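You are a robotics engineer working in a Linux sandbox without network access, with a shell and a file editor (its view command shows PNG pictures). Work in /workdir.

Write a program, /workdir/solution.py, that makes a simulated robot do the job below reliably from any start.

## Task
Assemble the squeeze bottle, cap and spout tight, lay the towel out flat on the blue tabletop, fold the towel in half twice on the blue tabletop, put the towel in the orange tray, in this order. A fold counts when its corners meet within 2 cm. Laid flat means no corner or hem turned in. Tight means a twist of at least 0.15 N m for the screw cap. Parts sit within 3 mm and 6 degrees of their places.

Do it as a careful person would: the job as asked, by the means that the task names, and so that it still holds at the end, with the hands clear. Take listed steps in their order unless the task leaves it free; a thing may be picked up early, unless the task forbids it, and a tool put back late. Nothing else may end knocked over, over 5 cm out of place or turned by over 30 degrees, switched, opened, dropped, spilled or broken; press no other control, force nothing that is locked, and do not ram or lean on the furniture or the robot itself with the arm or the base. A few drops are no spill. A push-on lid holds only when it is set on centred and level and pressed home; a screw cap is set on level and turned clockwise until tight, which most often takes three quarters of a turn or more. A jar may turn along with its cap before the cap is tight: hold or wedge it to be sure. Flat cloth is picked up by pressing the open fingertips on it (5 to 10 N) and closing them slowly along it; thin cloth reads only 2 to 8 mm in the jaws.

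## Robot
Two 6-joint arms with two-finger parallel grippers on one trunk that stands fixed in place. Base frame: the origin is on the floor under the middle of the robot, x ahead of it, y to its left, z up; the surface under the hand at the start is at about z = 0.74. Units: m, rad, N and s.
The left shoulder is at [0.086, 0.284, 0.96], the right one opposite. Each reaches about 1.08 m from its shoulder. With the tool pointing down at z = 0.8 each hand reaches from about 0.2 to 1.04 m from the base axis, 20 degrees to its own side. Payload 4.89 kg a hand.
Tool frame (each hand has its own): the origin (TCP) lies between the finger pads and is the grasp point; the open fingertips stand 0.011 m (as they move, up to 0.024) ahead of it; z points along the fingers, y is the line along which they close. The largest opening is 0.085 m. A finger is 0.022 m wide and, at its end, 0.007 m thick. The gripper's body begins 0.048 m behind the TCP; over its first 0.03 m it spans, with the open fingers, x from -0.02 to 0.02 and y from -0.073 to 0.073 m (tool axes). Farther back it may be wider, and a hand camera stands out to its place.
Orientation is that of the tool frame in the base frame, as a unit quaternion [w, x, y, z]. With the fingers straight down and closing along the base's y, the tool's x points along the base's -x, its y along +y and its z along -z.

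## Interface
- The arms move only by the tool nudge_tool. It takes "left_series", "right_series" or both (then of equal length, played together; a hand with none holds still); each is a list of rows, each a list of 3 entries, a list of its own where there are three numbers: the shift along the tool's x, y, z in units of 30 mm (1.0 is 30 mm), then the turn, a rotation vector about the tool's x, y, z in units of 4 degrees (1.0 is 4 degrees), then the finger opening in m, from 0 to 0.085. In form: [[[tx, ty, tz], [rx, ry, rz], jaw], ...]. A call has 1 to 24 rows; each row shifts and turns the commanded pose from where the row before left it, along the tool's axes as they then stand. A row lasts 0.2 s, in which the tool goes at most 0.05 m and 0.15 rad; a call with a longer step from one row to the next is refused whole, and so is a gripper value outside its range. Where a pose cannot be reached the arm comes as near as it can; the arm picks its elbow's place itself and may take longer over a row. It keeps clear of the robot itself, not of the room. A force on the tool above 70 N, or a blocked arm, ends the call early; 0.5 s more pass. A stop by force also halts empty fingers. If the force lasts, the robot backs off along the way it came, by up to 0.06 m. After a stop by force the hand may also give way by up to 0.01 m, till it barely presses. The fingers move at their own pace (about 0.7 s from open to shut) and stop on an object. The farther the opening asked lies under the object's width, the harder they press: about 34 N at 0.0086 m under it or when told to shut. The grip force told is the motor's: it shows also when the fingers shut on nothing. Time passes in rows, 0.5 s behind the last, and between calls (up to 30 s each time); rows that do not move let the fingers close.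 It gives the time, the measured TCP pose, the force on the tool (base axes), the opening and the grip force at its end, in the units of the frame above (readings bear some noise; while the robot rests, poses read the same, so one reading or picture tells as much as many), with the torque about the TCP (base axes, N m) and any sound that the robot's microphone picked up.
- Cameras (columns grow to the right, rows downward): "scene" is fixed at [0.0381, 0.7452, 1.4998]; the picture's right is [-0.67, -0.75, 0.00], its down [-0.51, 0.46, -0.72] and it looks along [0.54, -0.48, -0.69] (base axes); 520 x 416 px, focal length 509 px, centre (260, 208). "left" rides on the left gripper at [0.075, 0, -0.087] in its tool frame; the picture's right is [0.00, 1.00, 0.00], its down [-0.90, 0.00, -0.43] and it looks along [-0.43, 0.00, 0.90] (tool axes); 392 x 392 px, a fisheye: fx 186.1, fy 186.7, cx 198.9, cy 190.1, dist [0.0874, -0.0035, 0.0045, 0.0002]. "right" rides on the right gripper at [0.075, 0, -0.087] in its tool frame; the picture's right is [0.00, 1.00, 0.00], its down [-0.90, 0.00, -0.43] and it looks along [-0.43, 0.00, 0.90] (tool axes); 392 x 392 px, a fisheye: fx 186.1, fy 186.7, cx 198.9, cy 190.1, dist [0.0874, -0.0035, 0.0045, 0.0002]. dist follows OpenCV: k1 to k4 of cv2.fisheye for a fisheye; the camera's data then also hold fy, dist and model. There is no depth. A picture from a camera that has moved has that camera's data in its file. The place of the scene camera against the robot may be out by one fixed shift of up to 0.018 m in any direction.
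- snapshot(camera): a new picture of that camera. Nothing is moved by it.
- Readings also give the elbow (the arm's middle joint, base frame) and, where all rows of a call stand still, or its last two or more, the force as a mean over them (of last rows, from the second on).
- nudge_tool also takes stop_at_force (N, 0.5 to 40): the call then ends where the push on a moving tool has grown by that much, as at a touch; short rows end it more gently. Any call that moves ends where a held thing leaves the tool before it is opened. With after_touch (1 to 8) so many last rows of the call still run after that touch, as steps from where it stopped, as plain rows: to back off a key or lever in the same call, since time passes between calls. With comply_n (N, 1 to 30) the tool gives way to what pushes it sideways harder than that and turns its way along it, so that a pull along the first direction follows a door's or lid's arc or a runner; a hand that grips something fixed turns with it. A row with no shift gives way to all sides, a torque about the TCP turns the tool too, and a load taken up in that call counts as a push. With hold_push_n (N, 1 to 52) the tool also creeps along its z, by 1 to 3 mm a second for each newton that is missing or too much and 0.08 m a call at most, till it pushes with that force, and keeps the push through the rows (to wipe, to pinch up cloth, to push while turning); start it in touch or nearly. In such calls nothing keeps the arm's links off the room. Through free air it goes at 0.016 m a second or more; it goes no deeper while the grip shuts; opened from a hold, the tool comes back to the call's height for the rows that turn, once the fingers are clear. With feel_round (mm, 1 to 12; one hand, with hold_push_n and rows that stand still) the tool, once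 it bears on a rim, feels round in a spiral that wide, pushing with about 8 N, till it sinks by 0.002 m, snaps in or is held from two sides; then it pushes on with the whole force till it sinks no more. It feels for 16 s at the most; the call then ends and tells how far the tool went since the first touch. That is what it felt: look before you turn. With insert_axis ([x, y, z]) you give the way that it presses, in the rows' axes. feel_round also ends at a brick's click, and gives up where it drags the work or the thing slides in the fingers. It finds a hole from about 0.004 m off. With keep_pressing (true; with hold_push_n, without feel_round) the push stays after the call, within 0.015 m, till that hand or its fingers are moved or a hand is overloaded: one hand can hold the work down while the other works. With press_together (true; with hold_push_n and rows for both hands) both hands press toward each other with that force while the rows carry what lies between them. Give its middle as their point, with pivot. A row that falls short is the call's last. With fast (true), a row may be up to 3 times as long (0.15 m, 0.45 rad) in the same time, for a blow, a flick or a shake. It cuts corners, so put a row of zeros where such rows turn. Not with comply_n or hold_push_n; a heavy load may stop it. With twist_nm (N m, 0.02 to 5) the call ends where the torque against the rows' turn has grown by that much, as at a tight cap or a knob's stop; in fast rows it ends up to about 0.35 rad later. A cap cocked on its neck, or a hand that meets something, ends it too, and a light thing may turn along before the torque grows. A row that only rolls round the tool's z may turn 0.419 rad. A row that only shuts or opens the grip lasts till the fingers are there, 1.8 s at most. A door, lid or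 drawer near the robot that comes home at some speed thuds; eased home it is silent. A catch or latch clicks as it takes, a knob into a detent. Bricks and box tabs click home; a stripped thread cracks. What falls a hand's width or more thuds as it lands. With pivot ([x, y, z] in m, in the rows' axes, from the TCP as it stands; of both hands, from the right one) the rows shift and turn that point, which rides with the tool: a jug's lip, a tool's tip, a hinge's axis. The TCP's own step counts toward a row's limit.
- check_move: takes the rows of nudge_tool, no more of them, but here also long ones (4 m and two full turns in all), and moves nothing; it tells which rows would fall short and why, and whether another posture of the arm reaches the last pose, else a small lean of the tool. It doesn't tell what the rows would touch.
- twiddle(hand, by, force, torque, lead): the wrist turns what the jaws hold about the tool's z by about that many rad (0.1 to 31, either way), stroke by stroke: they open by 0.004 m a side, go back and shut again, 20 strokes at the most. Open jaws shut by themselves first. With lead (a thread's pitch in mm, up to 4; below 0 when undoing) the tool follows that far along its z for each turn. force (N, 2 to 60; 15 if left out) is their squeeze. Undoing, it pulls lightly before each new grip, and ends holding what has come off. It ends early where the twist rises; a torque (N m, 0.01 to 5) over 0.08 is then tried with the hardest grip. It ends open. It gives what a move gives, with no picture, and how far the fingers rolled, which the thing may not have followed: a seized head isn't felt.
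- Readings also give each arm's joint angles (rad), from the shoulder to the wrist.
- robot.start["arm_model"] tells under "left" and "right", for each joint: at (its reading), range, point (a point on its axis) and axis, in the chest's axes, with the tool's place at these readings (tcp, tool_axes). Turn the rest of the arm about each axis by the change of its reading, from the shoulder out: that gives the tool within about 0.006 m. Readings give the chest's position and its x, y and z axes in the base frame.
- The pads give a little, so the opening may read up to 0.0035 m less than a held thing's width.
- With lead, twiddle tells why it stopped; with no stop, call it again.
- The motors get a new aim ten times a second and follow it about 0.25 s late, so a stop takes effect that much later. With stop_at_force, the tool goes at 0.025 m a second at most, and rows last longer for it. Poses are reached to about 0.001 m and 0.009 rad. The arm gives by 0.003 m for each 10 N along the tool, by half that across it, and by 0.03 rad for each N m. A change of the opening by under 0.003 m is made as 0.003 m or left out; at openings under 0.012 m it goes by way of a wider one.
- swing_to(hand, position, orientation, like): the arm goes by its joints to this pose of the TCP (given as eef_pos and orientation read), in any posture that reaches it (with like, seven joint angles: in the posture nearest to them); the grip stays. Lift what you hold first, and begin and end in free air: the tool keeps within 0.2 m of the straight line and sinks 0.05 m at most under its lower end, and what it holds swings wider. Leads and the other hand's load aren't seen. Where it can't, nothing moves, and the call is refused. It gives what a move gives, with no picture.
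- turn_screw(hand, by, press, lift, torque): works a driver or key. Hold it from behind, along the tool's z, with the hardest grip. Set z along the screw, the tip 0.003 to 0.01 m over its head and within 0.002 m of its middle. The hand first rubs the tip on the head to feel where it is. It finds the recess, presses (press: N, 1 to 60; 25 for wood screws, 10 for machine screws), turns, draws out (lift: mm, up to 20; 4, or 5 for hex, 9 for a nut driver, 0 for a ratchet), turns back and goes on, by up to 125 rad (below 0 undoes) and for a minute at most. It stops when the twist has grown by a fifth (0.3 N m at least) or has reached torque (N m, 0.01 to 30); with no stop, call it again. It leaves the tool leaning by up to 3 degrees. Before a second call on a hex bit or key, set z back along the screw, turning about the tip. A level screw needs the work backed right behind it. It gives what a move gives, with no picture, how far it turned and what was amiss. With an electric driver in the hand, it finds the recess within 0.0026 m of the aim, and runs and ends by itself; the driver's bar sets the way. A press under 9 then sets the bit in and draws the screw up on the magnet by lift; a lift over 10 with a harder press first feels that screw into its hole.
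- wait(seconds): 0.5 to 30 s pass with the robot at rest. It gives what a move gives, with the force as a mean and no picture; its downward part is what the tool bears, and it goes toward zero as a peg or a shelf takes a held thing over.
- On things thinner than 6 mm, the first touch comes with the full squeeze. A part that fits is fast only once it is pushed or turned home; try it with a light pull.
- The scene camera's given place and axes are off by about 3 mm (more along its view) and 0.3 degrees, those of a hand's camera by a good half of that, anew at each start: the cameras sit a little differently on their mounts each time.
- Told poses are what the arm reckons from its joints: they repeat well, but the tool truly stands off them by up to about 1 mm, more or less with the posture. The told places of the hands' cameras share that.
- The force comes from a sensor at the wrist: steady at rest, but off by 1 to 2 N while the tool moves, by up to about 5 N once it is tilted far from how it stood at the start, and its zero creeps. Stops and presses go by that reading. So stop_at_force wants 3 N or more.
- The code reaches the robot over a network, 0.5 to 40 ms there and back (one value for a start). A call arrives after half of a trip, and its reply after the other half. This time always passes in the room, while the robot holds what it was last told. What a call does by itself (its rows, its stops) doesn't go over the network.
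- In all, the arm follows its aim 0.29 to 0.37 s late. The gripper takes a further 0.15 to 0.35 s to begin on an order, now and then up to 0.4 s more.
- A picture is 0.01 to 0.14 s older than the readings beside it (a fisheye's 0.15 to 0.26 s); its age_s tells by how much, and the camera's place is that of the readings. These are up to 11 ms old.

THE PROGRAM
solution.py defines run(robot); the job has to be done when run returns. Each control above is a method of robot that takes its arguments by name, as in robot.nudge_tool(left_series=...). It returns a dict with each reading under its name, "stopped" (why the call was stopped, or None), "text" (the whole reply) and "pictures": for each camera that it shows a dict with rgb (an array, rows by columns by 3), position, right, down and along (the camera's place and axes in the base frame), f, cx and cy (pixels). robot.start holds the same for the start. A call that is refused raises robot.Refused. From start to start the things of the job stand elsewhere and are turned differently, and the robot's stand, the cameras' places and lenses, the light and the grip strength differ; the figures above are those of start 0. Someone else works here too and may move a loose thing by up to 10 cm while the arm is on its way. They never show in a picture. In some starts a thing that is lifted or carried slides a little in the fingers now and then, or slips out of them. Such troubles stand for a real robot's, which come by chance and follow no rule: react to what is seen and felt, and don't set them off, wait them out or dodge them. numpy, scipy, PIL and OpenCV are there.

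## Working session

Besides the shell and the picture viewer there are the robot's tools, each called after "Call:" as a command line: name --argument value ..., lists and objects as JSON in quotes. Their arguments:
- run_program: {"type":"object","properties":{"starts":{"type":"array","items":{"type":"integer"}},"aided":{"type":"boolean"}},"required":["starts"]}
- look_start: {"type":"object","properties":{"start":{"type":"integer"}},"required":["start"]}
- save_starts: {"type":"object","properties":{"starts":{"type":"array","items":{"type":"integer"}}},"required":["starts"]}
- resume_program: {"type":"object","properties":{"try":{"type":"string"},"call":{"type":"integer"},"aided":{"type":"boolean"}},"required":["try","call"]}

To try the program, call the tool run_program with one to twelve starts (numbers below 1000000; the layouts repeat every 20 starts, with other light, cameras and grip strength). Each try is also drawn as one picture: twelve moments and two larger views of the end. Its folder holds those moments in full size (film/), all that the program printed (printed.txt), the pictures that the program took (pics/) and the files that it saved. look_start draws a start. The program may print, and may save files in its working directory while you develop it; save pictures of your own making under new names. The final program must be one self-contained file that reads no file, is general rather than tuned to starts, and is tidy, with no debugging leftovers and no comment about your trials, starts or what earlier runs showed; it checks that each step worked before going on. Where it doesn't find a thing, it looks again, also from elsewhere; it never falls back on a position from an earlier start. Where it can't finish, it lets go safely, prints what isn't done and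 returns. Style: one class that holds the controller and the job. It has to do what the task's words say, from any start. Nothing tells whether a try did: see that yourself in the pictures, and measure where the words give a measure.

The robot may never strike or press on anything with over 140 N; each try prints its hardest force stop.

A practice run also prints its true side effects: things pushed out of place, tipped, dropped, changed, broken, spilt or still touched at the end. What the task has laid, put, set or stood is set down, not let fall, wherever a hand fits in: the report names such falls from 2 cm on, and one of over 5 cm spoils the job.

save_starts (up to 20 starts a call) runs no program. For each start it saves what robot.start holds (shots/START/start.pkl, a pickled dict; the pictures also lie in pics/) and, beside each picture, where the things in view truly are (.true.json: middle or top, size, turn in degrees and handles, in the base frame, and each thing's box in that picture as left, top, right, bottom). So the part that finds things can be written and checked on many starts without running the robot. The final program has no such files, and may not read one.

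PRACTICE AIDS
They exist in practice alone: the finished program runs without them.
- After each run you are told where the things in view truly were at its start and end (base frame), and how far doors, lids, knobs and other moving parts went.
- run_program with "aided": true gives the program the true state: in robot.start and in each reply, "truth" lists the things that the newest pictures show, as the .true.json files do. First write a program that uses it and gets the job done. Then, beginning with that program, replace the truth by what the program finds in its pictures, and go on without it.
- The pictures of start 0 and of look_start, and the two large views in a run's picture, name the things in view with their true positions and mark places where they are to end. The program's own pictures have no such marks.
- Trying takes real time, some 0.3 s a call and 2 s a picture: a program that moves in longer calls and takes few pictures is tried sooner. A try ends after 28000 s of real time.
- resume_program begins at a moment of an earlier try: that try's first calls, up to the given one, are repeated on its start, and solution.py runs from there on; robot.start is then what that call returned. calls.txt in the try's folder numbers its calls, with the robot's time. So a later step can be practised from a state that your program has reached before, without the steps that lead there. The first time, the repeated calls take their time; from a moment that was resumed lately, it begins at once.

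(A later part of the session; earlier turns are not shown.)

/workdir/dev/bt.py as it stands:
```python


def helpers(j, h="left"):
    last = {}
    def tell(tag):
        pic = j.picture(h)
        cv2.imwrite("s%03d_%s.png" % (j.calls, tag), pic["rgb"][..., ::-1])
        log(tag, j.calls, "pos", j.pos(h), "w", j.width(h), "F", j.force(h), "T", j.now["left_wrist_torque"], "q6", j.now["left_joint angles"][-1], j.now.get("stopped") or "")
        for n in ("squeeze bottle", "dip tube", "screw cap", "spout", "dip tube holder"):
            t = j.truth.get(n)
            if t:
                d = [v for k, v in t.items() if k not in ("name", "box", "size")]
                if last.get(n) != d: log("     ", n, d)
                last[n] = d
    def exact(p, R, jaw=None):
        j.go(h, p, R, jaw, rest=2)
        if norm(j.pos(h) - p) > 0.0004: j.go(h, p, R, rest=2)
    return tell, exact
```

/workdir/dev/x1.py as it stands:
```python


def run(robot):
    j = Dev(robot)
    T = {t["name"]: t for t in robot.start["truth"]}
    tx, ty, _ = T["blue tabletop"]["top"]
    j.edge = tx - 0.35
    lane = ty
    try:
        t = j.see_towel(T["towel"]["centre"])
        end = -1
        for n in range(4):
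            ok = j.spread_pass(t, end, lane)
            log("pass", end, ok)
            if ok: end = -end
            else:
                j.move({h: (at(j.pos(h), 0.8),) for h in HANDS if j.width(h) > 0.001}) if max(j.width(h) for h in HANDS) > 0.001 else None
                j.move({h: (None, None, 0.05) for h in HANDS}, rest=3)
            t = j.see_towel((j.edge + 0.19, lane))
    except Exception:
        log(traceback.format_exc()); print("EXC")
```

```bash
cd /workdir && ls -la src dev && wc -l src/*.py && cat dev/mk.sh
```

```text
dev:
total 116
drwxr-xr-x  3 agent agent 4096 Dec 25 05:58 .
drwxr-xr-x 10 agent agent 4096 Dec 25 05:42 ..
-rw-r--r--  1 agent agent 9443 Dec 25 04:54 base.py
-rw-r--r--  1 agent agent  796 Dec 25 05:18 bt.py
-rw-r--r--  1 agent agent  426 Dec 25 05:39 data.py
-rw-r--r--  1 agent agent 1030 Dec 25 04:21 e1.py
-rw-r--r--  1 agent agent 1822 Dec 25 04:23 e2.py
-rw-r--r--  1 agent agent  940 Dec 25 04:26 e3.py
-rw-r--r--  1 agent agent 1137 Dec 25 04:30 e4.py
-rw-r--r--  1 agent agent  733 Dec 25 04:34 e5.py
-rw-r--r--  1 agent agent 2361 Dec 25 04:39 e6.py
-rw-r--r--  1 agent agent 1278 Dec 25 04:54 e7.py
-rwxr-xr-x  1 agent agent  216 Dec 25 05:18 mk.sh
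-rw-r--r--  1 agent agent  777 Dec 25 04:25 mont.py
drwxr-xr-x  2 agent agent 4096 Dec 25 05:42 old
-rw-r--r--  1 agent agent 3764 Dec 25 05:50 over.py
-rwxr-xr-x  1 agent agent  351 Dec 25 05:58 sum.sh
-rw-r--r--  1 agent agent  824 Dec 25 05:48 tsurvey.py
-rw-r--r--  1 agent agent  686 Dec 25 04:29 v1.py
-rw-r--r--  1 agent agent 1215 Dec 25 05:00 v2.py
-rw-r--r--  1 agent agent  727 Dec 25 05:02 x1.py
-rw-r--r--  1 agent agent 1649 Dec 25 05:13 x2.py
-rw-r--r--  1 agent agent 2656 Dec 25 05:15 x3.py
-rw-r--r--  1 agent agent 1165 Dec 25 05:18 x4.py
-rw-r--r--  1 agent agent 3645 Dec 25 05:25 x5.py
-rw-r--r--  1 agent agent 1563 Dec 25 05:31 x6.py
-rw-r--r--  1 agent agent  553 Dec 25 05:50 x7.py

src:
total 56
drwxr-xr-x  2 agent agent  4096 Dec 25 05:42 .
drwxr-xr-x 10 agent agent  4096 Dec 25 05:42 ..
-rw-r--r--  1 agent agent 10488 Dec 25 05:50 a_head.py
-rw-r--r--  1 agent agent  6143 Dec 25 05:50 b_motion.py
-rw-r--r--  1 agent agent  4615 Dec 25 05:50 c_survey.py
-rw-r--r--  1 agent agent  8659 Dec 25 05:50 d_bottle.py
-rw-r--r--  1 agent agent  6333 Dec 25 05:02 e_towel.py
  256 src/a_head.py
  129 src/b_motion.py
   81 src/c_survey.py
  177 src/d_bottle.py
  114 src/e_towel.py
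  757 total
#!/bin/bash
# mk.sh x1 -> solution.py = src/*.py + dev/over.py + dev/bt.py + dev/x1.py
cd /workdir; cat src/[a-f]_*.py dev/over.py dev/bt.py dev/$1.py > solution.py; python3 -m py_compile solution.py; date +%H:%M:%S
```

```bash
cd /workdir && cat src/a_head.py
```

```text
"""Assemble the squeeze bottle, lay the towel out, fold it twice and put it in the tray."""
from types import SimpleNamespace

import cv2
import numpy as np
from scipy.optimize import least_squares
from scipy.spatial.transform import Rotation

HANDS = ("left", "right")
SIDE = {"left": 1.0, "right": -1.0}
UP = np.array([0.0, 0.0, 1.0])
TABLE = 0.74
OPEN = 0.085
TIPS = 0.024
TRAVEL = TABLE + 0.23
ARM_BASE = {"left": np.array([0.06, 0.42]), "right": np.array([0.06, -0.42])}
TOWEL_LONG, TOWEL_SHORT = 0.435, 0.305

# Heights of the bottle's parts where they stand and where they belong.
NECK, SEATED_TUBE, TIGHT_CAP = TABLE + 0.128, TABLE + 0.130, TABLE + 0.140
LOOSE_TUBE, LOOSE_CAP, COLLAR = TABLE + 0.126, TABLE + 0.025, TABLE + 0.062

# Round marks: the radii of a dark middle and of the lighter band round it.
MOUTH = (0.006, 0.009, 0.010, 0.012)
BORE = (0.0, 0.002, 0.004, 0.009)
CAP_HOLE = (0.0, 0.003, 0.005, 0.009)


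def unit(v):
    v = np.asarray(v, float)
    return v / np.linalg.norm(v)


def norm(v):
    return float(np.linalg.norm(v))


def at(xy, z):
    return np.array([xy[0], xy[1], z], float)


def across(v):
    """The plane vector turned a quarter to the left."""
    return np.array([-v[1], v[0]], float)


def heading(v):
    return float(np.arctan2(v[1], v[0]))


def wrap(angle):
    return (angle + np.pi) % (2 * np.pi) - np.pi


def turned(axis, angle):
    return Rotation.from_rotvec(unit(axis) * angle).as_matrix()


def down(yaw=0.0):
    """Tool axes with the fingers down and the camera looking along yaw."""
    return turned(UP, yaw) @ np.diag([-1.0, 1.0, -1.0])


def leaned(axes, toward, angle):
    """The axes with the fingertips swung by angle toward a direction of the plane."""
    return turned([toward[1], -toward[0], 0.0], angle) @ axes


def within_reach(hand, position):
    """The position, drawn in toward the arm's base as far as a hand that points down needs it."""
    offset = position[:2] - ARM_BASE[hand]
    limit = np.sqrt(0.835 - (position[2] - 0.71) ** 2)
    return at(ARM_BASE[hand] + offset * min(1.0, limit / norm(offset)), position[2])


def project(pic, points):
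    """Pixels (column, row) of base-frame points in a hand camera's picture."""
    d = np.asarray(points, float) - pic["position"]
    x, y, z = d @ pic["right"], d @ pic["down"], d @ pic["along"]
    r = np.hypot(x, y) + 1e-12
    t = np.arctan2(r, z)
    s = t * (1 + np.polyval([*pic["dist"][::-1], 0.0], t * t)) / r
    return np.stack([pic["cx"] - 0.5 + pic["f"] * x * s, pic["cy"] - 0.5 + pic["fy"] * y * s], -1)


def unhidden(pic, uv):
    """Which pixels show the room, not the open gripper or the lens's rim."""
    u, v = (uv[..., 0] - pic["cx"]) / pic["f"], (uv[..., 1] - pic["cy"]) / pic["fy"]
    rows, columns = pic["rgb"].shape[:2]
    inside = (uv[..., 0] > 1) & (uv[..., 0] < columns - 2) & (uv[..., 1] > 1) & (uv[..., 1] < rows - 2)
    return inside & (np.hypot(u, v) < 1.15) & ((v < 0.12) | (pic["open"] & (np.abs(u) < 0.3) & (v < 0.56)))


def colours(rgb):
    """Log red over blue, log green over blue and log brightness."""
    log = np.log(rgb.astype(np.float32) + 6)
    return np.stack([log[..., 0] - log[..., 2], log[..., 1] - log[..., 2], log.mean(-1)], -1)


def table_colour(pic):
    """The colour of the tabletop, which is the bluest large thing in any view."""
    c = colours(cv2.GaussianBlur(pic["rgb"], (0, 0), 1.5))[::2, ::2].reshape(-1, 3)
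    c = c[c[:, 2] > 4.3]
    return np.median(c[c[:, 0] < np.percentile(c[:, 0], 8) + 0.12], axis=0)


def plan_view(pic, centre, half, cell, z=TABLE):
    """The picture laid on a level plane, with its colours relative to the tabletop's."""
    steps = half - (np.arange(round(2 * half / cell)) + 0.5) * cell
    xy = np.stack(np.meshgrid(centre[0] + steps, centre[1] + steps, indexing="ij"), -1)
    uv = project(pic, np.dstack([xy, np.full(xy.shape[:2], z)])).astype(np.float32)
    rgb = cv2.remap(cv2.GaussianBlur(pic["rgb"], (0, 0), 0.6), uv[..., 0], uv[..., 1], cv2.INTER_LINEAR)
    warm, green, light = np.moveaxis(colours(rgb) - table_colour(pic), -1, 0)
    seen = unhidden(pic, uv)
    return SimpleNamespace(
        xy=xy, cell=cell, rgb=rgb, seen=seen, warm=warm, green=green, light=light,
        blue=seen & (warm < 0.2) & (green < 0.3) & (light > -0.9),
        red=seen & (warm - green > 0.6) & (green < 0.48),
        orange=seen & (warm > 0.9) & (green > 0.52),
        yellow=seen & (warm > 0.65) & (green > 0.62 * warm),
        cap=seen & (green - warm > 0.3))


def sample(view, image, points):
    """The values of an image of a plan view at points of the plane."""
    index = np.round((view.xy[0, 0] - points) / view.cell).astype(int).clip(0, len(image) - 1)
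    return image[index[..., 0], index[..., 1]]


def band_kernel(cell, inner, outer, sector=None):
    """A filter that averages over a ring, or over one eighth of it."""
    steps = np.arange(-round(outer / cell), round(outer / cell) + 1) * cell
    x, y = np.meshgrid(steps, steps, indexing="ij")
    kernel = (np.hypot(x, y) >= inner) & (np.hypot(x, y) <= outer)
    if sector is not None and inner > 0:
        kernel &= np.abs(wrap(np.arctan2(y, x) - sector * np.pi / 4)) <= np.pi / 8
    return (kernel / kernel.sum()).astype(np.float32)


def band_mean(view, image, inner, outer, sector=None):
    return cv2.filter2D(image.astype(np.float32), -1, band_kernel(view.cell, inner, outer, sector))


def peaks(view, score, least, apart=0.03):
    """The places where a score is highest, best first."""
    score, found = score.copy(), []
    while score.max() > least and len(found) < 3:
        found.append(view.xy.reshape(-1, 2)[score.argmax()])
        score[np.linalg.norm(view.xy - found[-1], axis=-1) < apart] = least
    return found


def find_mark(pic, guess, z, radii, reach):
    """The middle of a round mark at height z within reach of a guess, or None."""
    view = plan_view(pic, guess, reach + 0.015, 0.0004, z)
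    inner, outer = (np.array([band_mean(view, view.light, *band, k) for k in range(8)]) for band in (radii[:2], radii[2:]))
    contrast = np.sort(outer - inner, axis=0)
    if radii is CAP_HOLE:
        coloured = band_mean(view, view.cap, 0.004, 0.014) > 0.6
    else:
        coloured = band_mean(view, view.seen & (np.abs(view.warm - 0.36) < 0.14), 0.0, 0.0105) > 0.9
    even = (contrast[:3].mean(0) - 2 * outer.std(0)) * (coloured & (np.linalg.norm(view.xy - guess, axis=-1) < reach))
    if even.max() < 0.19:
        return None
    near = np.linalg.norm(view.xy - view.xy.reshape(-1, 2)[even.argmax()], axis=-1) < 0.003
    score = contrast.mean(0)[near]
    return np.average(view.xy[near], axis=0, weights=(score - 0.7 * score.max()).clip(0))


def find_spout(pic, guess, reach):
    """The middle of the spout's collar and the heading of its nozzle, seen from straight above, or None."""
    view = plan_view(pic, guess, reach + 0.03, 0.0004, COLLAR)
    stout = band_mean(view, view.yellow, 0.0, 0.0065) * (band_mean(view, view.cap, 0.0, 0.02) < 0.02)
    stout[np.linalg.norm(view.xy - guess, axis=-1) > reach] = 0
    if stout.max() < 0.7:
        return None
    spout = blob(view.yellow, stout == stout.max())
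    stem = view.xy[spout & (stout > 0.9 * stout.max())].mean(0)
    nozzle = view.xy[spout & (np.linalg.norm(view.xy - stem, axis=-1) > 0.009)]
    if len(nozzle) < 30:
        return None
    along = unit(nozzle.mean(0) - stem)
    back = np.percentile((view.xy[spout] - stem) @ along, 0.7)
    return stem + (back + 0.006) * along, heading(along)


def bottle_likeness(pic, places):
    """How well the picture fits a bottle that stands at each of the places, and where it can tell."""
    rows, columns = pic["rgb"].shape[:2]
    warm = (colours(cv2.GaussianBlur(pic["rgb"], (0, 0), 0.6)) - table_colour(pic))[..., 0]
    white, blue = np.abs(warm - 0.36) < 0.14, warm < 0.2
    ray = places - pic["position"][:2]
    side = ray[..., ::-1] * [-1, 1] / (np.linalg.norm(ray, axis=-1, keepdims=True) + 1e-9)

    def share(mask, spots):
        uv = np.array([project(pic, np.dstack([places + offset * side, np.full(places.shape[:2], TABLE + z)]))
                       for offset, z in spots])
        hit = mask[uv[..., 1].round().astype(int).clip(0, rows - 1), uv[..., 0].round().astype(int).clip(0, columns - 1)]
        return hit.mean(0), unhidden(pic, uv).all(0)

    inside, seen = share(white, [(s * 0.022, z) for s in (-1, 0, 1) for z in (0.003, 0.03, 0.09)] + [(0, 0.11), (0, 0.127)])
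    beside, _ = share(blue, [(s * 0.037, z) for s in (-1, 1) for z in (0.003, 0.03, 0.06, 0.09)])
    return inside ** 3 * (0.3 + 0.7 * beside), seen


def disc(size):
    size = max(1, round(size)) | 1
    return cv2.getStructuringElement(cv2.MORPH_ELLIPSE, (size, size))


def opened(mask, size):
    return cv2.morphologyEx(mask.astype(np.uint8), cv2.MORPH_OPEN, disc(size)) > 0


def grown(mask, size):
    return cv2.dilate(mask.astype(np.uint8), disc(size)) > 0


def filled(mask):
    outlines, _ = cv2.findContours(mask.astype(np.uint8), cv2.RETR_EXTERNAL, cv2.CHAIN_APPROX_NONE)
    return cv2.drawContours(np.zeros(mask.shape, np.uint8), outlines, -1, 1, -1) > 0


def blob(mask, weight):
    """The connected part of mask that holds the most of weight; empty if none holds any."""
    count, labels = cv2.connectedComponents(mask.astype(np.uint8))
    score = np.bincount(labels[mask & weight], minlength=count)
    return (labels == score.argmax()) & mask


def outline(view, mask):
    """The points round a connected mask, in order."""
    lines, _ = cv2.findContours(mask.astype(np.uint8), cv2.RETR_EXTERNAL, cv2.CHAIN_APPROX_NONE)
    line = max(lines, key=len)[:, 0]
    return view.xy[line[:, 1], line[:, 0]]


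def farthest(points, direction, depth=0.001):
    """The middle of the points that lie farthest along a direction."""
    reach = points @ unit(direction)
    best = points[reach.argmax()]
    return points[(reach >= reach.max() - depth) & (np.linalg.norm(points - best, axis=1) < 0.02)].mean(0)


def fit_line(points):
    middle = points.mean(0)
    return middle, np.linalg.svd(points - middle, full_matrices=False)[2][0]


def fit_box(points):
    """Middle, long axis, length and width of the smallest rectangle round the points."""
    (x, y), (a, b), angle = cv2.minAreaRect((points * 1000).astype(np.float32))
    axis = np.array([np.cos(np.radians(angle)), np.sin(np.radians(angle))])
    return np.array([x, y]) / 1000, axis if a >= b else across(axis), max(a, b) / 1000, min(a, b) / 1000
```

```bash
cd /workdir && cat src/b_motion.py src/c_survey.py
```

```text
class Job:
    """The controller of both arms and the steps of the job."""

    def __init__(self, robot):
        self.robot = robot
        self.now = robot.start
        self.jaw = {h: OPEN if self.width(h) > 0.08 else 0.0 for h in HANDS}
        self.mount = {h: np.zeros(3) for h in HANDS}
        self.map = None
        self.edge = None
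        self.places = {}

    # ---- readings and motion ----

    def call(self, name, **arguments):
        reply = getattr(self.robot, name)(**arguments)
        if "left_eef_pos" in reply:
            self.now = reply
        return reply

    def pos(self, hand):
        return np.array(self.now[hand + "_eef_pos"], float)

    def axes(self, hand):
        return Rotation.from_quat(np.roll(self.now[hand + "_orientation"], -1)).as_matrix()

    def width(self, hand):
        return self.now[hand + "_grip_width"]

    def force(self, hand):
        return np.array(self.now[hand + "_force"], float)

    def picture(self, hand):
        pic = dict(self.call("snapshot", camera=hand)["pictures"][hand], open=self.width(hand) > 0.08)
        pic["position"] = pic["position"] + self.axes(hand) @ self.mount[hand]
        return pic

    def rows(self, hand, poses):
        """The rows that lead from the hand's present pose through (position, axes, jaw) poses."""
        p, r = self.pos(hand), self.axes(hand)
        rows = []
        for q, s, jaw in poses:
            turn = Rotation.from_matrix(r.T @ s).as_rotvec() / np.radians(4)
            rows.append([(r.T @ (q - p) / 0.03).tolist(), turn.tolist(), float(jaw)])
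            p, r = q, s
        return rows

    def sampled(self, stations, step, turn):
        """Stations ({hand: (position, axes, jaw)}, any of them None to keep it) cut into rows' worth of poses."""
        last = {h: (self.pos(h), self.axes(h), self.jaw[h]) for h in HANDS if any(h in s for s in stations)}
        poses = []
        for station in stations:
            goal = {h: tuple(old if new is None else np.asarray(new, float)
                             for old, new in zip(last[h], (*station.get(h, ()), None, None, None))) for h in last}
            spin = {h: [Rotation.from_matrix(pose[h][1] @ down().T).as_rotvec() for pose in (last, goal)] for h in last}
            length = max(max(norm(goal[h][0] - last[h][0]) / step, norm(spin[h][1] - spin[h][0]) / turn) for h in last)
            count = max(1, int(np.ceil(length - 1e-6)))
            for t in np.arange(1, count + 1) / count:
                poses.append({h: ((1 - t) * last[h][0] + t * goal[h][0],
                                  Rotation.from_rotvec((1 - t) * spin[h][0] + t * spin[h][1]).as_matrix() @ down(),
                                  goal[h][2]) for h in last})
            last = goal
        return poses

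    def play(self, series, **options):
        """Run {hand: rows}. True if a touch or twist that was asked for ended it; any other stop is an error."""
        stopped = self.call("nudge_tool", **{h + "_series": rows for h, rows in series.items()}, **options)["stopped"]
        self.jaw.update({h: rows[-1][2] for h, rows in series.items()})
        if stopped and "asked" not in stopped:
            raise RuntimeError(stopped)
        return bool(stopped)

    def miss(self, station):
        return max(max(norm(self.pos(h) - p), 0.05 * Rotation.from_matrix(self.axes(h).T @ r).magnitude())
                   for h, (p, r, _) in station.items())

    def move(self, *stations, step=0.04, turn=0.115, rest=0, within=0.005, **options):
        """Go through the stations in straight lines. True if a touch that was asked for ended it."""
        poses = self.sampled(stations, step, turn)
        poses += poses[-1:] * rest
        for first in range(0, len(poses), 24):
            part = poses[first:first + 24]
            if self.play({h: self.rows(h, [p[h] for p in part]) for h in part[0]}, **options):
                return True
            if self.miss(part[-1]) > within:
                self.call("wait", seconds=0.5)
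            if self.miss(part[-1]) > 0.03:
                raise RuntimeError("a pose is out of reach")
        if self.miss(poses[-1]) > within:
            mend = self.sampled(poses[-1:] * 2, step, turn)[:24]
            if self.play({h: self.rows(h, [p[h] for p in mend]) for h in mend[0]}, **options):
                return True
            if self.miss(poses[-1]) > 0.012:
                raise RuntimeError("a pose is out of reach")
        return False

    def go(self, hand, position=None, axes=None, jaw=None, **options):
        return self.move({hand: (position, axes, jaw)}, **options)

    def shift(self, hand, by, **options):
        return self.go(hand, self.pos(hand) + by, **options)

    def stand(self, hand, jaws, **options):
        """Rows that only set the fingers."""
        return self.play({hand: [[[0, 0, 0], [0, 0, 0], float(w)] for w in jaws]}, **options)

    def lower(self, hand, z, force=4, step=0.003):
        """Go straight down to z at most. True if the hand met something."""
        return self.go(hand, at(self.pos(hand), z), step=step, stop_at_force=force)

    def can_reach(self, hand, *poses):
        """Whether the arm gets through the (position, axes) poses in straight lines."""
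        rows = self.rows(hand, [(np.asarray(p, float), r, self.jaw[hand]) for p, r in poses])
        return "fall short" not in self.call("check_move", **{hand + "_series": rows})["text"]

    def rise(self, height, hands=HANDS):
        low = {h: (within_reach(h, at(self.pos(h), height)),) for h in hands if self.pos(h)[2] < height - 0.005}
        if low:
            self.move(low, step=0.03)

    def travel(self, hand, position, axes, jaw=None, height=TRAVEL, **options):
        """Go up, across and down to a pose."""
        level = max(height, position[2])
        self.move({hand: (within_reach(hand, at(self.pos(hand), max(level, self.pos(hand)[2]))),)},
                  {hand: (within_reach(hand, at(position, level)), axes, jaw)}, {hand: (position,)}, rest=1, **options)

    def parked(self, hand):
        return np.array([0.40, SIDE[hand] * 0.52, TABLE + 0.30]), down(), OPEN

    # ---- the table as a whole ----

    def survey(self, hands=HANDS):
        """Look over the table from high up: its bare top, its front edge, the tray and where the parts may be."""
        self.rise(TABLE + 0.30, hands)
        pics = []
        for x, y in ((0.52, 0.44), (0.76, 0.54), (0.72, 0.22)):
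            self.move({h: (np.array([x, SIDE[h] * y, TABLE + 0.35]), down()) for h in hands}, rest=1)
            pics += [self.picture(h) for h in hands]
        if "right" in hands:
            self.go("right", *self.parked("right"))
            self.places["tray"] = self.find_tray(pics)
        self.read_table(pics)

    def read_table(self, pics):
        views = [plan_view(pic, (0.7, 0.0), 0.85, 0.0025) for pic in pics]
        view = views[0]
        bare = opened(np.any([v.blue for v in views], axis=0), 3)
        bare = blob(bare, bare)
        x, y = view.xy[..., 0], view.xy[..., 1]
        edge = float(np.median(np.where(bare, x, 9.0).min(0)[bare.any(0)]))
        top = (x > edge + 0.008) & (y > y[bare].min() + 0.015) & (y < y[bare].max() - 0.015)
        view.things = opened(top & ~bare, 3)
        self.map, self.edge = view, edge
        small = top & (band_mean(view, opened(view.things, 0.11 / view.cell), 0.0, 0.03) < 0.75)
        small &= np.linalg.norm(view.xy - ARM_BASE["left"], axis=-1) < 0.92
        around = small * band_mean(view, bare, 0.025, 0.055)
        uncapped = self.agreed(pics, COLLAR, "cap", 0.02) < 0.01
        self.leads = {"cap": peaks(view, self.agreed(pics, LOOSE_CAP, "cap", 0.014) * around.clip(0) ** 0.5, 0.15),
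                      "spout": peaks(view, self.agreed(pics, COLLAR, "yellow", 0.007) * around * uncapped, 0.03)}
        coarse = SimpleNamespace(xy=view.xy[::2, ::2])
        likeness, seen = np.array([bottle_likeness(pic, coarse.xy) for pic in pics]).swapaxes(0, 1)
        covered = small & (band_mean(view, view.things, 0.0, 0.02) > 0.8)
        alone = covered * band_mean(view, bare, 0.04, 0.06).clip(0) ** 0.5
        self.leads["bottle"] = peaks(coarse, (likeness * seen).sum(0) / (seen.sum(0) + 0.5) * alone[::2, ::2], 0.25)

    def agreed(self, pics, z, colour, radius):
        """The share of a colour round each place at height z, as the pictures that show the place agree on it."""
        views = [plan_view(pic, (0.7, 0.0), 0.85, 0.0025, z) for pic in pics]
        shares = np.array([band_mean(v, getattr(v, colour), 0.0, radius) for v in views])
        return (shares.clip(0) ** 0.5).sum(0) ** 2 / (np.sum([v.seen for v in views], axis=0) + 0.5) ** 2

    def find_tray(self, pics):
        """The middle of the tray and the direction of its long side."""
        views = [plan_view(pic, (0.7, 0.0), 0.85, 0.0025, TABLE + 0.035) for pic in pics]
        votes = np.sum([v.orange for v in views], axis=0)
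        against = np.sum([v.blue for v in views], axis=0)
        mask = opened((votes > 0) & (against == 0), 5)
        mask = blob(mask, mask)
        middle, axis, length, width = fit_box(views[0].xy[mask]) if mask.any() else (None, None, 0, 0)
        if width < 0.18:
            raise RuntimeError("the tray is not in sight")
        return SimpleNamespace(middle=middle, axis=axis * np.sign(axis[0]), length=length, width=width)

    def lane(self):
        """The y of the strip beside the tray where the towel is worked on."""
        tray = self.places["tray"]
        rim = tray.middle[1] + (abs(tray.axis[0]) * tray.width + abs(tray.axis[1]) * tray.length) / 2
        return rim + TOWEL_LONG / 2 + 0.022

    def room(self, *ignored):
        """The distance of each place from the nearest thing, leaving out what lies in the (middle, radius) discs."""
        free = ~self.map.things
        for middle, radius in ignored:
            free |= np.linalg.norm(self.map.xy - middle, axis=-1) < radius
        return cv2.distanceTransform(free.astype(np.uint8), cv2.DIST_L2, 5) * self.map.cell

    def mark(self, middle, radius, taken):
        self.map.things[np.linalg.norm(self.map.xy - middle, axis=-1) < radius] = taken

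    def roomy_axes(self, spot, radius):
        """Downward axes that keep the fingers and the camera clear of whatever stands round a spot."""
        room = self.room((spot, radius))
        hand = np.array([[0, 0.035], [0, -0.035], [0, 0.06], [0, -0.06], [-0.05, 0], [-0.075, 0.015], [-0.075, -0.015], [-0.095, 0]])

        def cost(yaw):
            clear = sample(self.map, room, spot + hand @ turned(UP, yaw)[:2, :2].T)
            return ((0.04 - clear).clip(0) ** 2).sum() + 2e-5 * abs(yaw)

        return down(min(np.radians(np.arange(-135, 136, 15)), key=cost))
```

```bash
cd /workdir && cat src/d_bottle.py src/e_towel.py
```

```text
    # ---- finding the bottle's parts ----

    def look_at(self, name, guess):
        """Look closely near a guess with the left hand. The part's place, or None if it isn't there."""
        hand = "left"
        if name == "spout":
            self.travel(hand, within_reach(hand, at(guess, TRAVEL - 0.04) - [0, 0.075, 0]), down(-np.pi / 2))
            found = find_spout(self.picture(hand), guess, 0.05)
            if found is None:
                return None
            self.nozzle = found[1]
            return found[0]
        z, radii, height = {"bottle": (NECK, MOUTH, 0.09), "tube": (LOOSE_TUBE, BORE, 0.09), "cap": (LOOSE_CAP, CAP_HOLE, 0.17),
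                            "seated tube": (SEATED_TUBE, BORE, 0.11), "tight cap": (TIGHT_CAP, CAP_HOLE, 0.10)}[name]
        self.travel(hand, within_reach(hand, at(guess, z + height) + [0.015, 0, 0]), down())
        return find_mark(self.picture(hand), guess, z, radii, 0.03)

    def pinpoint(self, name, guess):
        """The part's place, looked at again until it lies where the camera was aimed."""
        for _ in range(3):
            place = self.look_at(name, guess)
            if place is None or norm(place - guess) < 0.006:
                return place
            guess = place
        return place

    def locate(self, name, hands=HANDS):
        """Find a part where it was last seen, else look over the table again."""
        key = {"seated tube": "bottle", "tight cap": "bottle"}.get(name, name)
        for _ in range(3):
            if name == "tube":
                spout = self.locate("spout", hands)
                guesses = [spout - 0.046 * np.array([np.cos(self.nozzle), np.sin(self.nozzle)])]
            else:
                guesses = self.leads[key]
            for guess in guesses:
                place = self.pinpoint(name, guess)
                if place is not None:
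                    self.leads[key] = [place]
                    return place
            self.survey(hands)
        raise RuntimeError(f"the {name} is not in sight")

    def calibrate(self, neck):
        """Find how the left camera truly sits, from views of the bottle's mouth with the wrist turned."""
        hand, lines, seen = "left", [], []
        for yaw, ahead in ((np.pi / 2, 0.0), (0.0, 0.075), (-np.pi / 2, 0.0)):
            self.go(hand, at(neck, NECK + 0.09) - ahead * down(yaw)[:, 0], down(yaw), rest=2)
            pic = self.picture(hand)
            place = find_mark(pic, neck, NECK, MOUTH, 0.01)
            if place is None:
                return
            slope = (place - pic["position"][:2]) / (pic["position"][2] - NECK)
            lines.append(np.hstack([np.eye(2), -np.column_stack([np.eye(2), slope]) @ self.axes(hand)]))
            seen.append(place)
        solution = np.linalg.lstsq(np.vstack(lines), np.concatenate(seen), rcond=None)[0]
        if norm(solution[2:]) < 0.008:
            self.mount[hand] = self.mount[hand] + solution[2:]
            self.leads["bottle"] = [solution[:2]]

    # ---- the bottle ----

    def grasp(self, place, z, axes, size, squeeze=0.0):
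        """Take a standing part of that size from above with the left hand, the TCP at height z."""
        hand = "left"
        self.travel(hand, at(place, z + 0.035), axes, size + 0.018, height=min(TRAVEL, self.pos(hand)[2]), within=0.0006)
        if self.lower(hand, z, step=0.005):
            raise RuntimeError("the fingers met something on the way down")
        self.go(hand, at(place, z), axes, within=0.0005)
        self.stand(hand, [size + 0.006, squeeze, squeeze])
        self.expect_grip(size)

    def expect_grip(self, size):
        if abs(self.width("left") - size) > 0.003:
            raise RuntimeError("the part is not in the fingers")

    def release(self, size):
        self.stand("left", [size + 0.016] * 2)
        self.rise(TRAVEL, ["left"])

    def work_spot(self, bottle):
        """A place for the bottle near the front edge, off the towel's lane and with room for both hands."""
        room = self.room((bottle, 0.05))
        spots = np.array([(self.edge + x, self.lane() + y) for x in (0.06, 0.08, 0.10, 0.12) for y in np.arange(0.32, 0.52, 0.01)])

        def cost(spot):
            behind = spot - np.outer([0.08, 0.12, 0.16], unit(spot - ARM_BASE["right"]))
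            return (30 * max(0.0, 0.11 - sample(self.map, room, spot)) + 3 * (0.04 - sample(self.map, room, behind)).clip(0).sum()
                    + 10 * max(0.0, norm(spot - ARM_BASE["right"]) - 1.04) + spot[1] + 0.5 * spot[0])

        return min(spots, key=cost)

    def place_bottle(self):
        hand = "left"
        bottle = self.locate("bottle")
        spot = self.work_spot(bottle)
        if norm(spot - bottle) > 0.02:
            way = sample(self.map, self.room((bottle, 0.05)), np.linspace(bottle, spot, 60))
            grip = NECK + 0.01
            carry = grip + (0.012 if way.min() > 0.04 else 0.15)
            self.grasp(bottle, grip, self.roomy_axes(bottle, 0.05), 0.0246)
            self.move({hand: (at(bottle, carry),)}, {hand: (at(spot, carry),)}, {hand: (at(spot, grip + 0.012),)}, step=0.025, rest=1)
            self.lower(hand, grip - 0.006, force=3)
            self.release(0.0246)
            self.mark(bottle, 0.05, False)
            self.mark(spot, 0.035, True)
            self.leads["bottle"] = [spot]
            bottle = self.locate("bottle")
        self.calibrate(bottle)

    def fit_tube(self):
        hand = "left"
        tube = self.locate("tube")
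        self.grasp(tube, LOOSE_TUBE + 0.019, down(), 0.0236, squeeze=0.018)
        neck = self.leads["bottle"][0]
        self.go(hand, at(tube, NECK + 0.165), step=0.015)
        self.go(hand, at(neck, NECK + 0.165) + [0.03, 0, 0], step=0.03, rest=2)
        seen = find_mark(self.picture(hand), neck, NECK, MOUTH, 0.03)
        if seen is None:
            raise RuntimeError("the bottle has moved")
        neck = neck if norm(seen - neck) < 0.0015 else seen
        self.go(hand, at(neck, NECK + 0.15), down(), within=0.0005, rest=1)
        self.go(hand, at(neck, NECK + 0.045), step=0.005, stop_at_force=3)
        self.go(hand, at(neck, NECK + 0.04), down(), within=0.0005)
        self.lower(hand, NECK + 0.018, step=0.002)
        self.release(0.0236)
        self.locate("seated tube")

    def hold_axes(self, bottle):
        toward = unit(bottle - ARM_BASE["right"])
        return leaned(down(heading(toward)), toward, np.radians(60))

    def hold_bottle(self, bottle):
        """Steady the bottle from the side with the right hand."""
        axes = self.hold_axes(bottle)
        grip = at(bottle, TABLE + 0.06) - 0.008 * axes[:, 2]
        before = grip - 0.07 * at(unit(axes[:2, 2]), 0)
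        self.move({"right": (before + 0.15 * UP, axes, OPEN)}, {"right": (before,)}, rest=1)
        if self.go("right", grip, step=0.005, stop_at_force=4):
            raise RuntimeError("the holding hand met something")
        self.stand("right", [0.07, 0.06, 0.05, 0.05])
        if self.width("right") < 0.051:
            raise RuntimeError("the bottle is not in the holding hand")

    def free_bottle(self):
        back = -0.07 * at(unit(self.axes("right")[:2, 2]), 0)
        self.stand("right", [0.06, OPEN, OPEN])
        self.move({"right": (self.pos("right") + back,)}, {"right": (self.pos("right") + back + 0.15 * UP,)}, step=0.02)
        self.go("right", *self.parked("right"))

    def fit_cap(self):
        hand = "left"
        cap = self.locate("cap")
        self.grasp(cap, LOOSE_CAP + 0.008, self.roomy_axes(cap, 0.025), 0.0328)
        self.mark(cap, 0.025, False)
        self.hold_bottle(self.locate("seated tube"))
        neck = self.locate("seated tube", ["left"])
        self.go(hand, at(neck, NECK + 0.043), down(), within=0.0005, rest=1)
        self.lower(hand, NECK + 0.015, step=0.002)
        self.stand(hand, [0.0] * 4, hold_push_n=6)
        self.play({hand: [[[0, 0, 0], [0, 0, 2.0], 0.0]] * 8}, hold_push_n=6, twist_nm=0.3)
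        reply = self.call("twiddle", hand=hand, by=20, force=15, torque=0.25, lead=3)
        self.release(0.034)

    def fit_spout(self):
        hand = "left"
        stem = self.locate("spout", ["left"])
        self.grasp(stem, COLLAR + 0.017, down(self.nozzle), 0.0127)
        self.shift(hand, 0.02 * UP, step=0.004)
        hole = self.locate("tight cap", ["left"])
        self.go(hand, at(hole, TIGHT_CAP + 0.044), down(), within=0.0004, rest=1)
        self.lower(hand, TIGHT_CAP + 0.02, step=0.002)
        for push in (8, 16, 24):
            self.stand(hand, [0.0] * 6, hold_push_n=push)
        self.shift(hand, 0.008 * UP, step=0.002, within=1)
        self.release(0.0127)

    # ---- seeing the towel ----

    def cloth_mask(self, view):
        on_table = view.xy[..., 0] > self.edge + 0.003
        pale = view.seen & on_table & (view.warm > 0.19) & ~grown(view.orange, 0.004 / view.cell)
        pale &= view.green < 0.5
        return filled(blob(opened(pale, 0.004 / view.cell), opened(view.red, 0.005 / view.cell)))

    def see_towel(self, centre, height=1.02):
        """Look down on the towel: its outline, its box and the four points farthest toward the box's corners."""
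        hand = "right" if centre[1] < 0.2 else "left"
        other = "left" if hand == "right" else "right"
        self.rise(0.93)
        self.move({hand: (at(centre, height) + [0.075, 0, 0], down(), OPEN), other: self.parked(other)}, rest=1)
        view = plan_view(self.picture(hand), centre, 0.42, 0.001)
        mask = self.cloth_mask(view)
        if mask.sum() < 5000:
            return None
        rim = outline(view, mask)
        middle, axis, length, depth = fit_box(rim)
        if abs(axis[1]) < abs(axis[0]):
            axis, length, depth = across(axis), depth, length
        left = axis * np.sign(axis[1])
        far = -across(left)
        corners = {(i, j): farthest(rim, i * far + j * left) for i in (-1, 1) for j in (-1, 1)}
        return SimpleNamespace(view=view, mask=mask, rim=rim, middle=middle, left=left, far=far, length=length, depth=depth,
                               corners=corners, share=mask.sum() * view.cell ** 2 / (TOWEL_LONG * TOWEL_SHORT))

    # ---- handling cloth ----

    def pinch(self, hand, spot, axes, opening=0.04, push=7):
        """Press the open fingers on the cloth and shut them along it. True if they hold some."""
        self.move({hand: (at(spot, max(self.pos(hand)[2], TABLE + 0.07)), axes, opening)}, {hand: (at(spot, TABLE + 0.036),)}, rest=1)
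        self.go(hand, at(spot, TABLE + 0.012), step=0.004, stop_at_force=4)
        self.stand(hand, [opening, *np.arange(opening, 0.001, -0.005), 0, 0, 0], hold_push_n=push)
        return self.width(hand) > 0.001

    def let_go(self, outward, opening=0.045):
        """Open the fingers away from the cloth's body, {hand: direction}, and lift them off."""
        start = {h: self.pos(h) for h in outward}
        stations = [{h: (start[h] + at(d, 0) * w / 2, None, w) for h, d in outward.items()} for w in (0.014, 0.024, 0.034, opening)]
        self.move(*stations, rest=3)
        self.move({h: (self.pos(h) + 0.08 * UP,) for h in outward})

    def hem_axes(self, hand, outward):
        """Axes that shut across a hem with that outward normal, the camera on the arm's own side."""
        look = across(outward)
        return down(heading(look * -np.sign(look[1]) * SIDE[hand]))

    def pair(self, x, y, half, z, lean=0.0):
        """A station with the hands side by side, shutting along x."""
        return {h: (np.array([x, y + SIDE[h] * half, z]), leaned(self.hem_axes(h, (1.0, 0.0)), (1, 0), lean)) for h in HANDS}

    def hang_and_lay(self, end, lane):
        """Lift the hem that both hands hold, pull it taut and lay the towel down with that hem at the far (1) or near (-1) end."""
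        near = self.edge + 0.04
        stop = near + 0.015 if end < 0 else near + TOWEL_SHORT - 0.015
        begin = near + TOWEL_SHORT + 0.06 if end < 0 else near - 0.07
        high = TABLE + TIPS + TOWEL_SHORT + 0.02
        half = norm(self.pos("left") - self.pos("right")) / 2
        middle = self.edge + 0.18
        self.move(self.pair(middle, lane, half - 0.01, high), step=0.03, rest=1)
        self.move(self.pair(middle, lane, TOWEL_LONG / 2 + 0.01, high), step=0.003, stop_at_force=3)
        if min(self.width(h) for h in HANDS) < 0.001:
            return False
        half = norm(self.pos("left") - self.pos("right")) / 2 - 0.002
        lean = 0.35 if end < 0 else 0.0
        self.move(self.pair(begin, lane, half, high, lean), step=0.025, rest=2)
        self.move(self.pair(begin, lane, half, high - 0.035, lean),
                  self.pair(begin + end * 0.09, lane, half, high - 0.085, lean),
                  self.pair(stop - end * 0.025, lane, half, TABLE + TIPS + 0.02),
                  self.pair(stop, lane, half, TABLE + TIPS + 0.004), step=0.02)
        self.let_go({h: (end, 0) for h in HANDS})
        return True

    def corner_grip(self, hand, corner, outward, inward, bite=0.031, opening=0.04):
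        """Look closely at a corner and pinch its hem there; outward is the hem's normal, inward runs along it."""
        axes = self.hem_axes(hand, outward)
        self.go(hand, at(corner + 0.04 * inward, TABLE + 0.1), axes, OPEN, rest=1)
        view = plan_view(self.picture(hand), corner, 0.09, 0.0005)
        mask = self.cloth_mask(view)
        if mask.sum() < 2000:
            return False
        points = view.xy[mask]
        tip = farthest(points, outward - inward)
        along, out = (points - tip) @ inward, (points - tip) @ outward
        side = np.percentile(along[out > -bite], 0.5)
        under = (np.abs(along - side - 0.011) < 0.008) & (out > -0.05)
        hem = np.percentile(out[under], 99)
        spot = tip + (side + 0.009) * inward + (hem + opening / 2 - bite) * outward
        self.trace(view, [tip, spot])
        return self.pinch(hand, spot, axes, opening)

    def trace(self, *a):
        pass

    def spread_pass(self, towel, end, lane):
        if towel.share < 0.45:
            band = towel.view.xy[opened(towel.view.red & towel.mask, 11) & ~grown(~towel.view.red, 7)]
            spots = {"left": farthest(band, (-0.6, 1), 0.01), "right": farthest(band, (-1, -0.8), 0.01)}
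            for h in HANDS:
                axes = self.hem_axes(h, (1.0, 0.0))
                self.go(h, at(spots[h], 0.93), axes)
                if not self.pinch(h, spots[h] - [0.012, 0], axes, 0.045):
                    return False
                self.shift(h, [0, 0.03 * (h == "left"), 0.02])
        else:
            along = unit(towel.corners[end, 1] - towel.corners[end, -1])
            outward = -end * across(along)
            self.move({h: (at(towel.corners[end, SIDE[h]], 0.9), self.hem_axes(h, outward)) for h in HANDS})
            for h in HANDS:
                if not self.corner_grip(h, towel.corners[end, SIDE[h]], outward, -SIDE[h] * along):
                    return False
        return self.hang_and_lay(end, lane)
```

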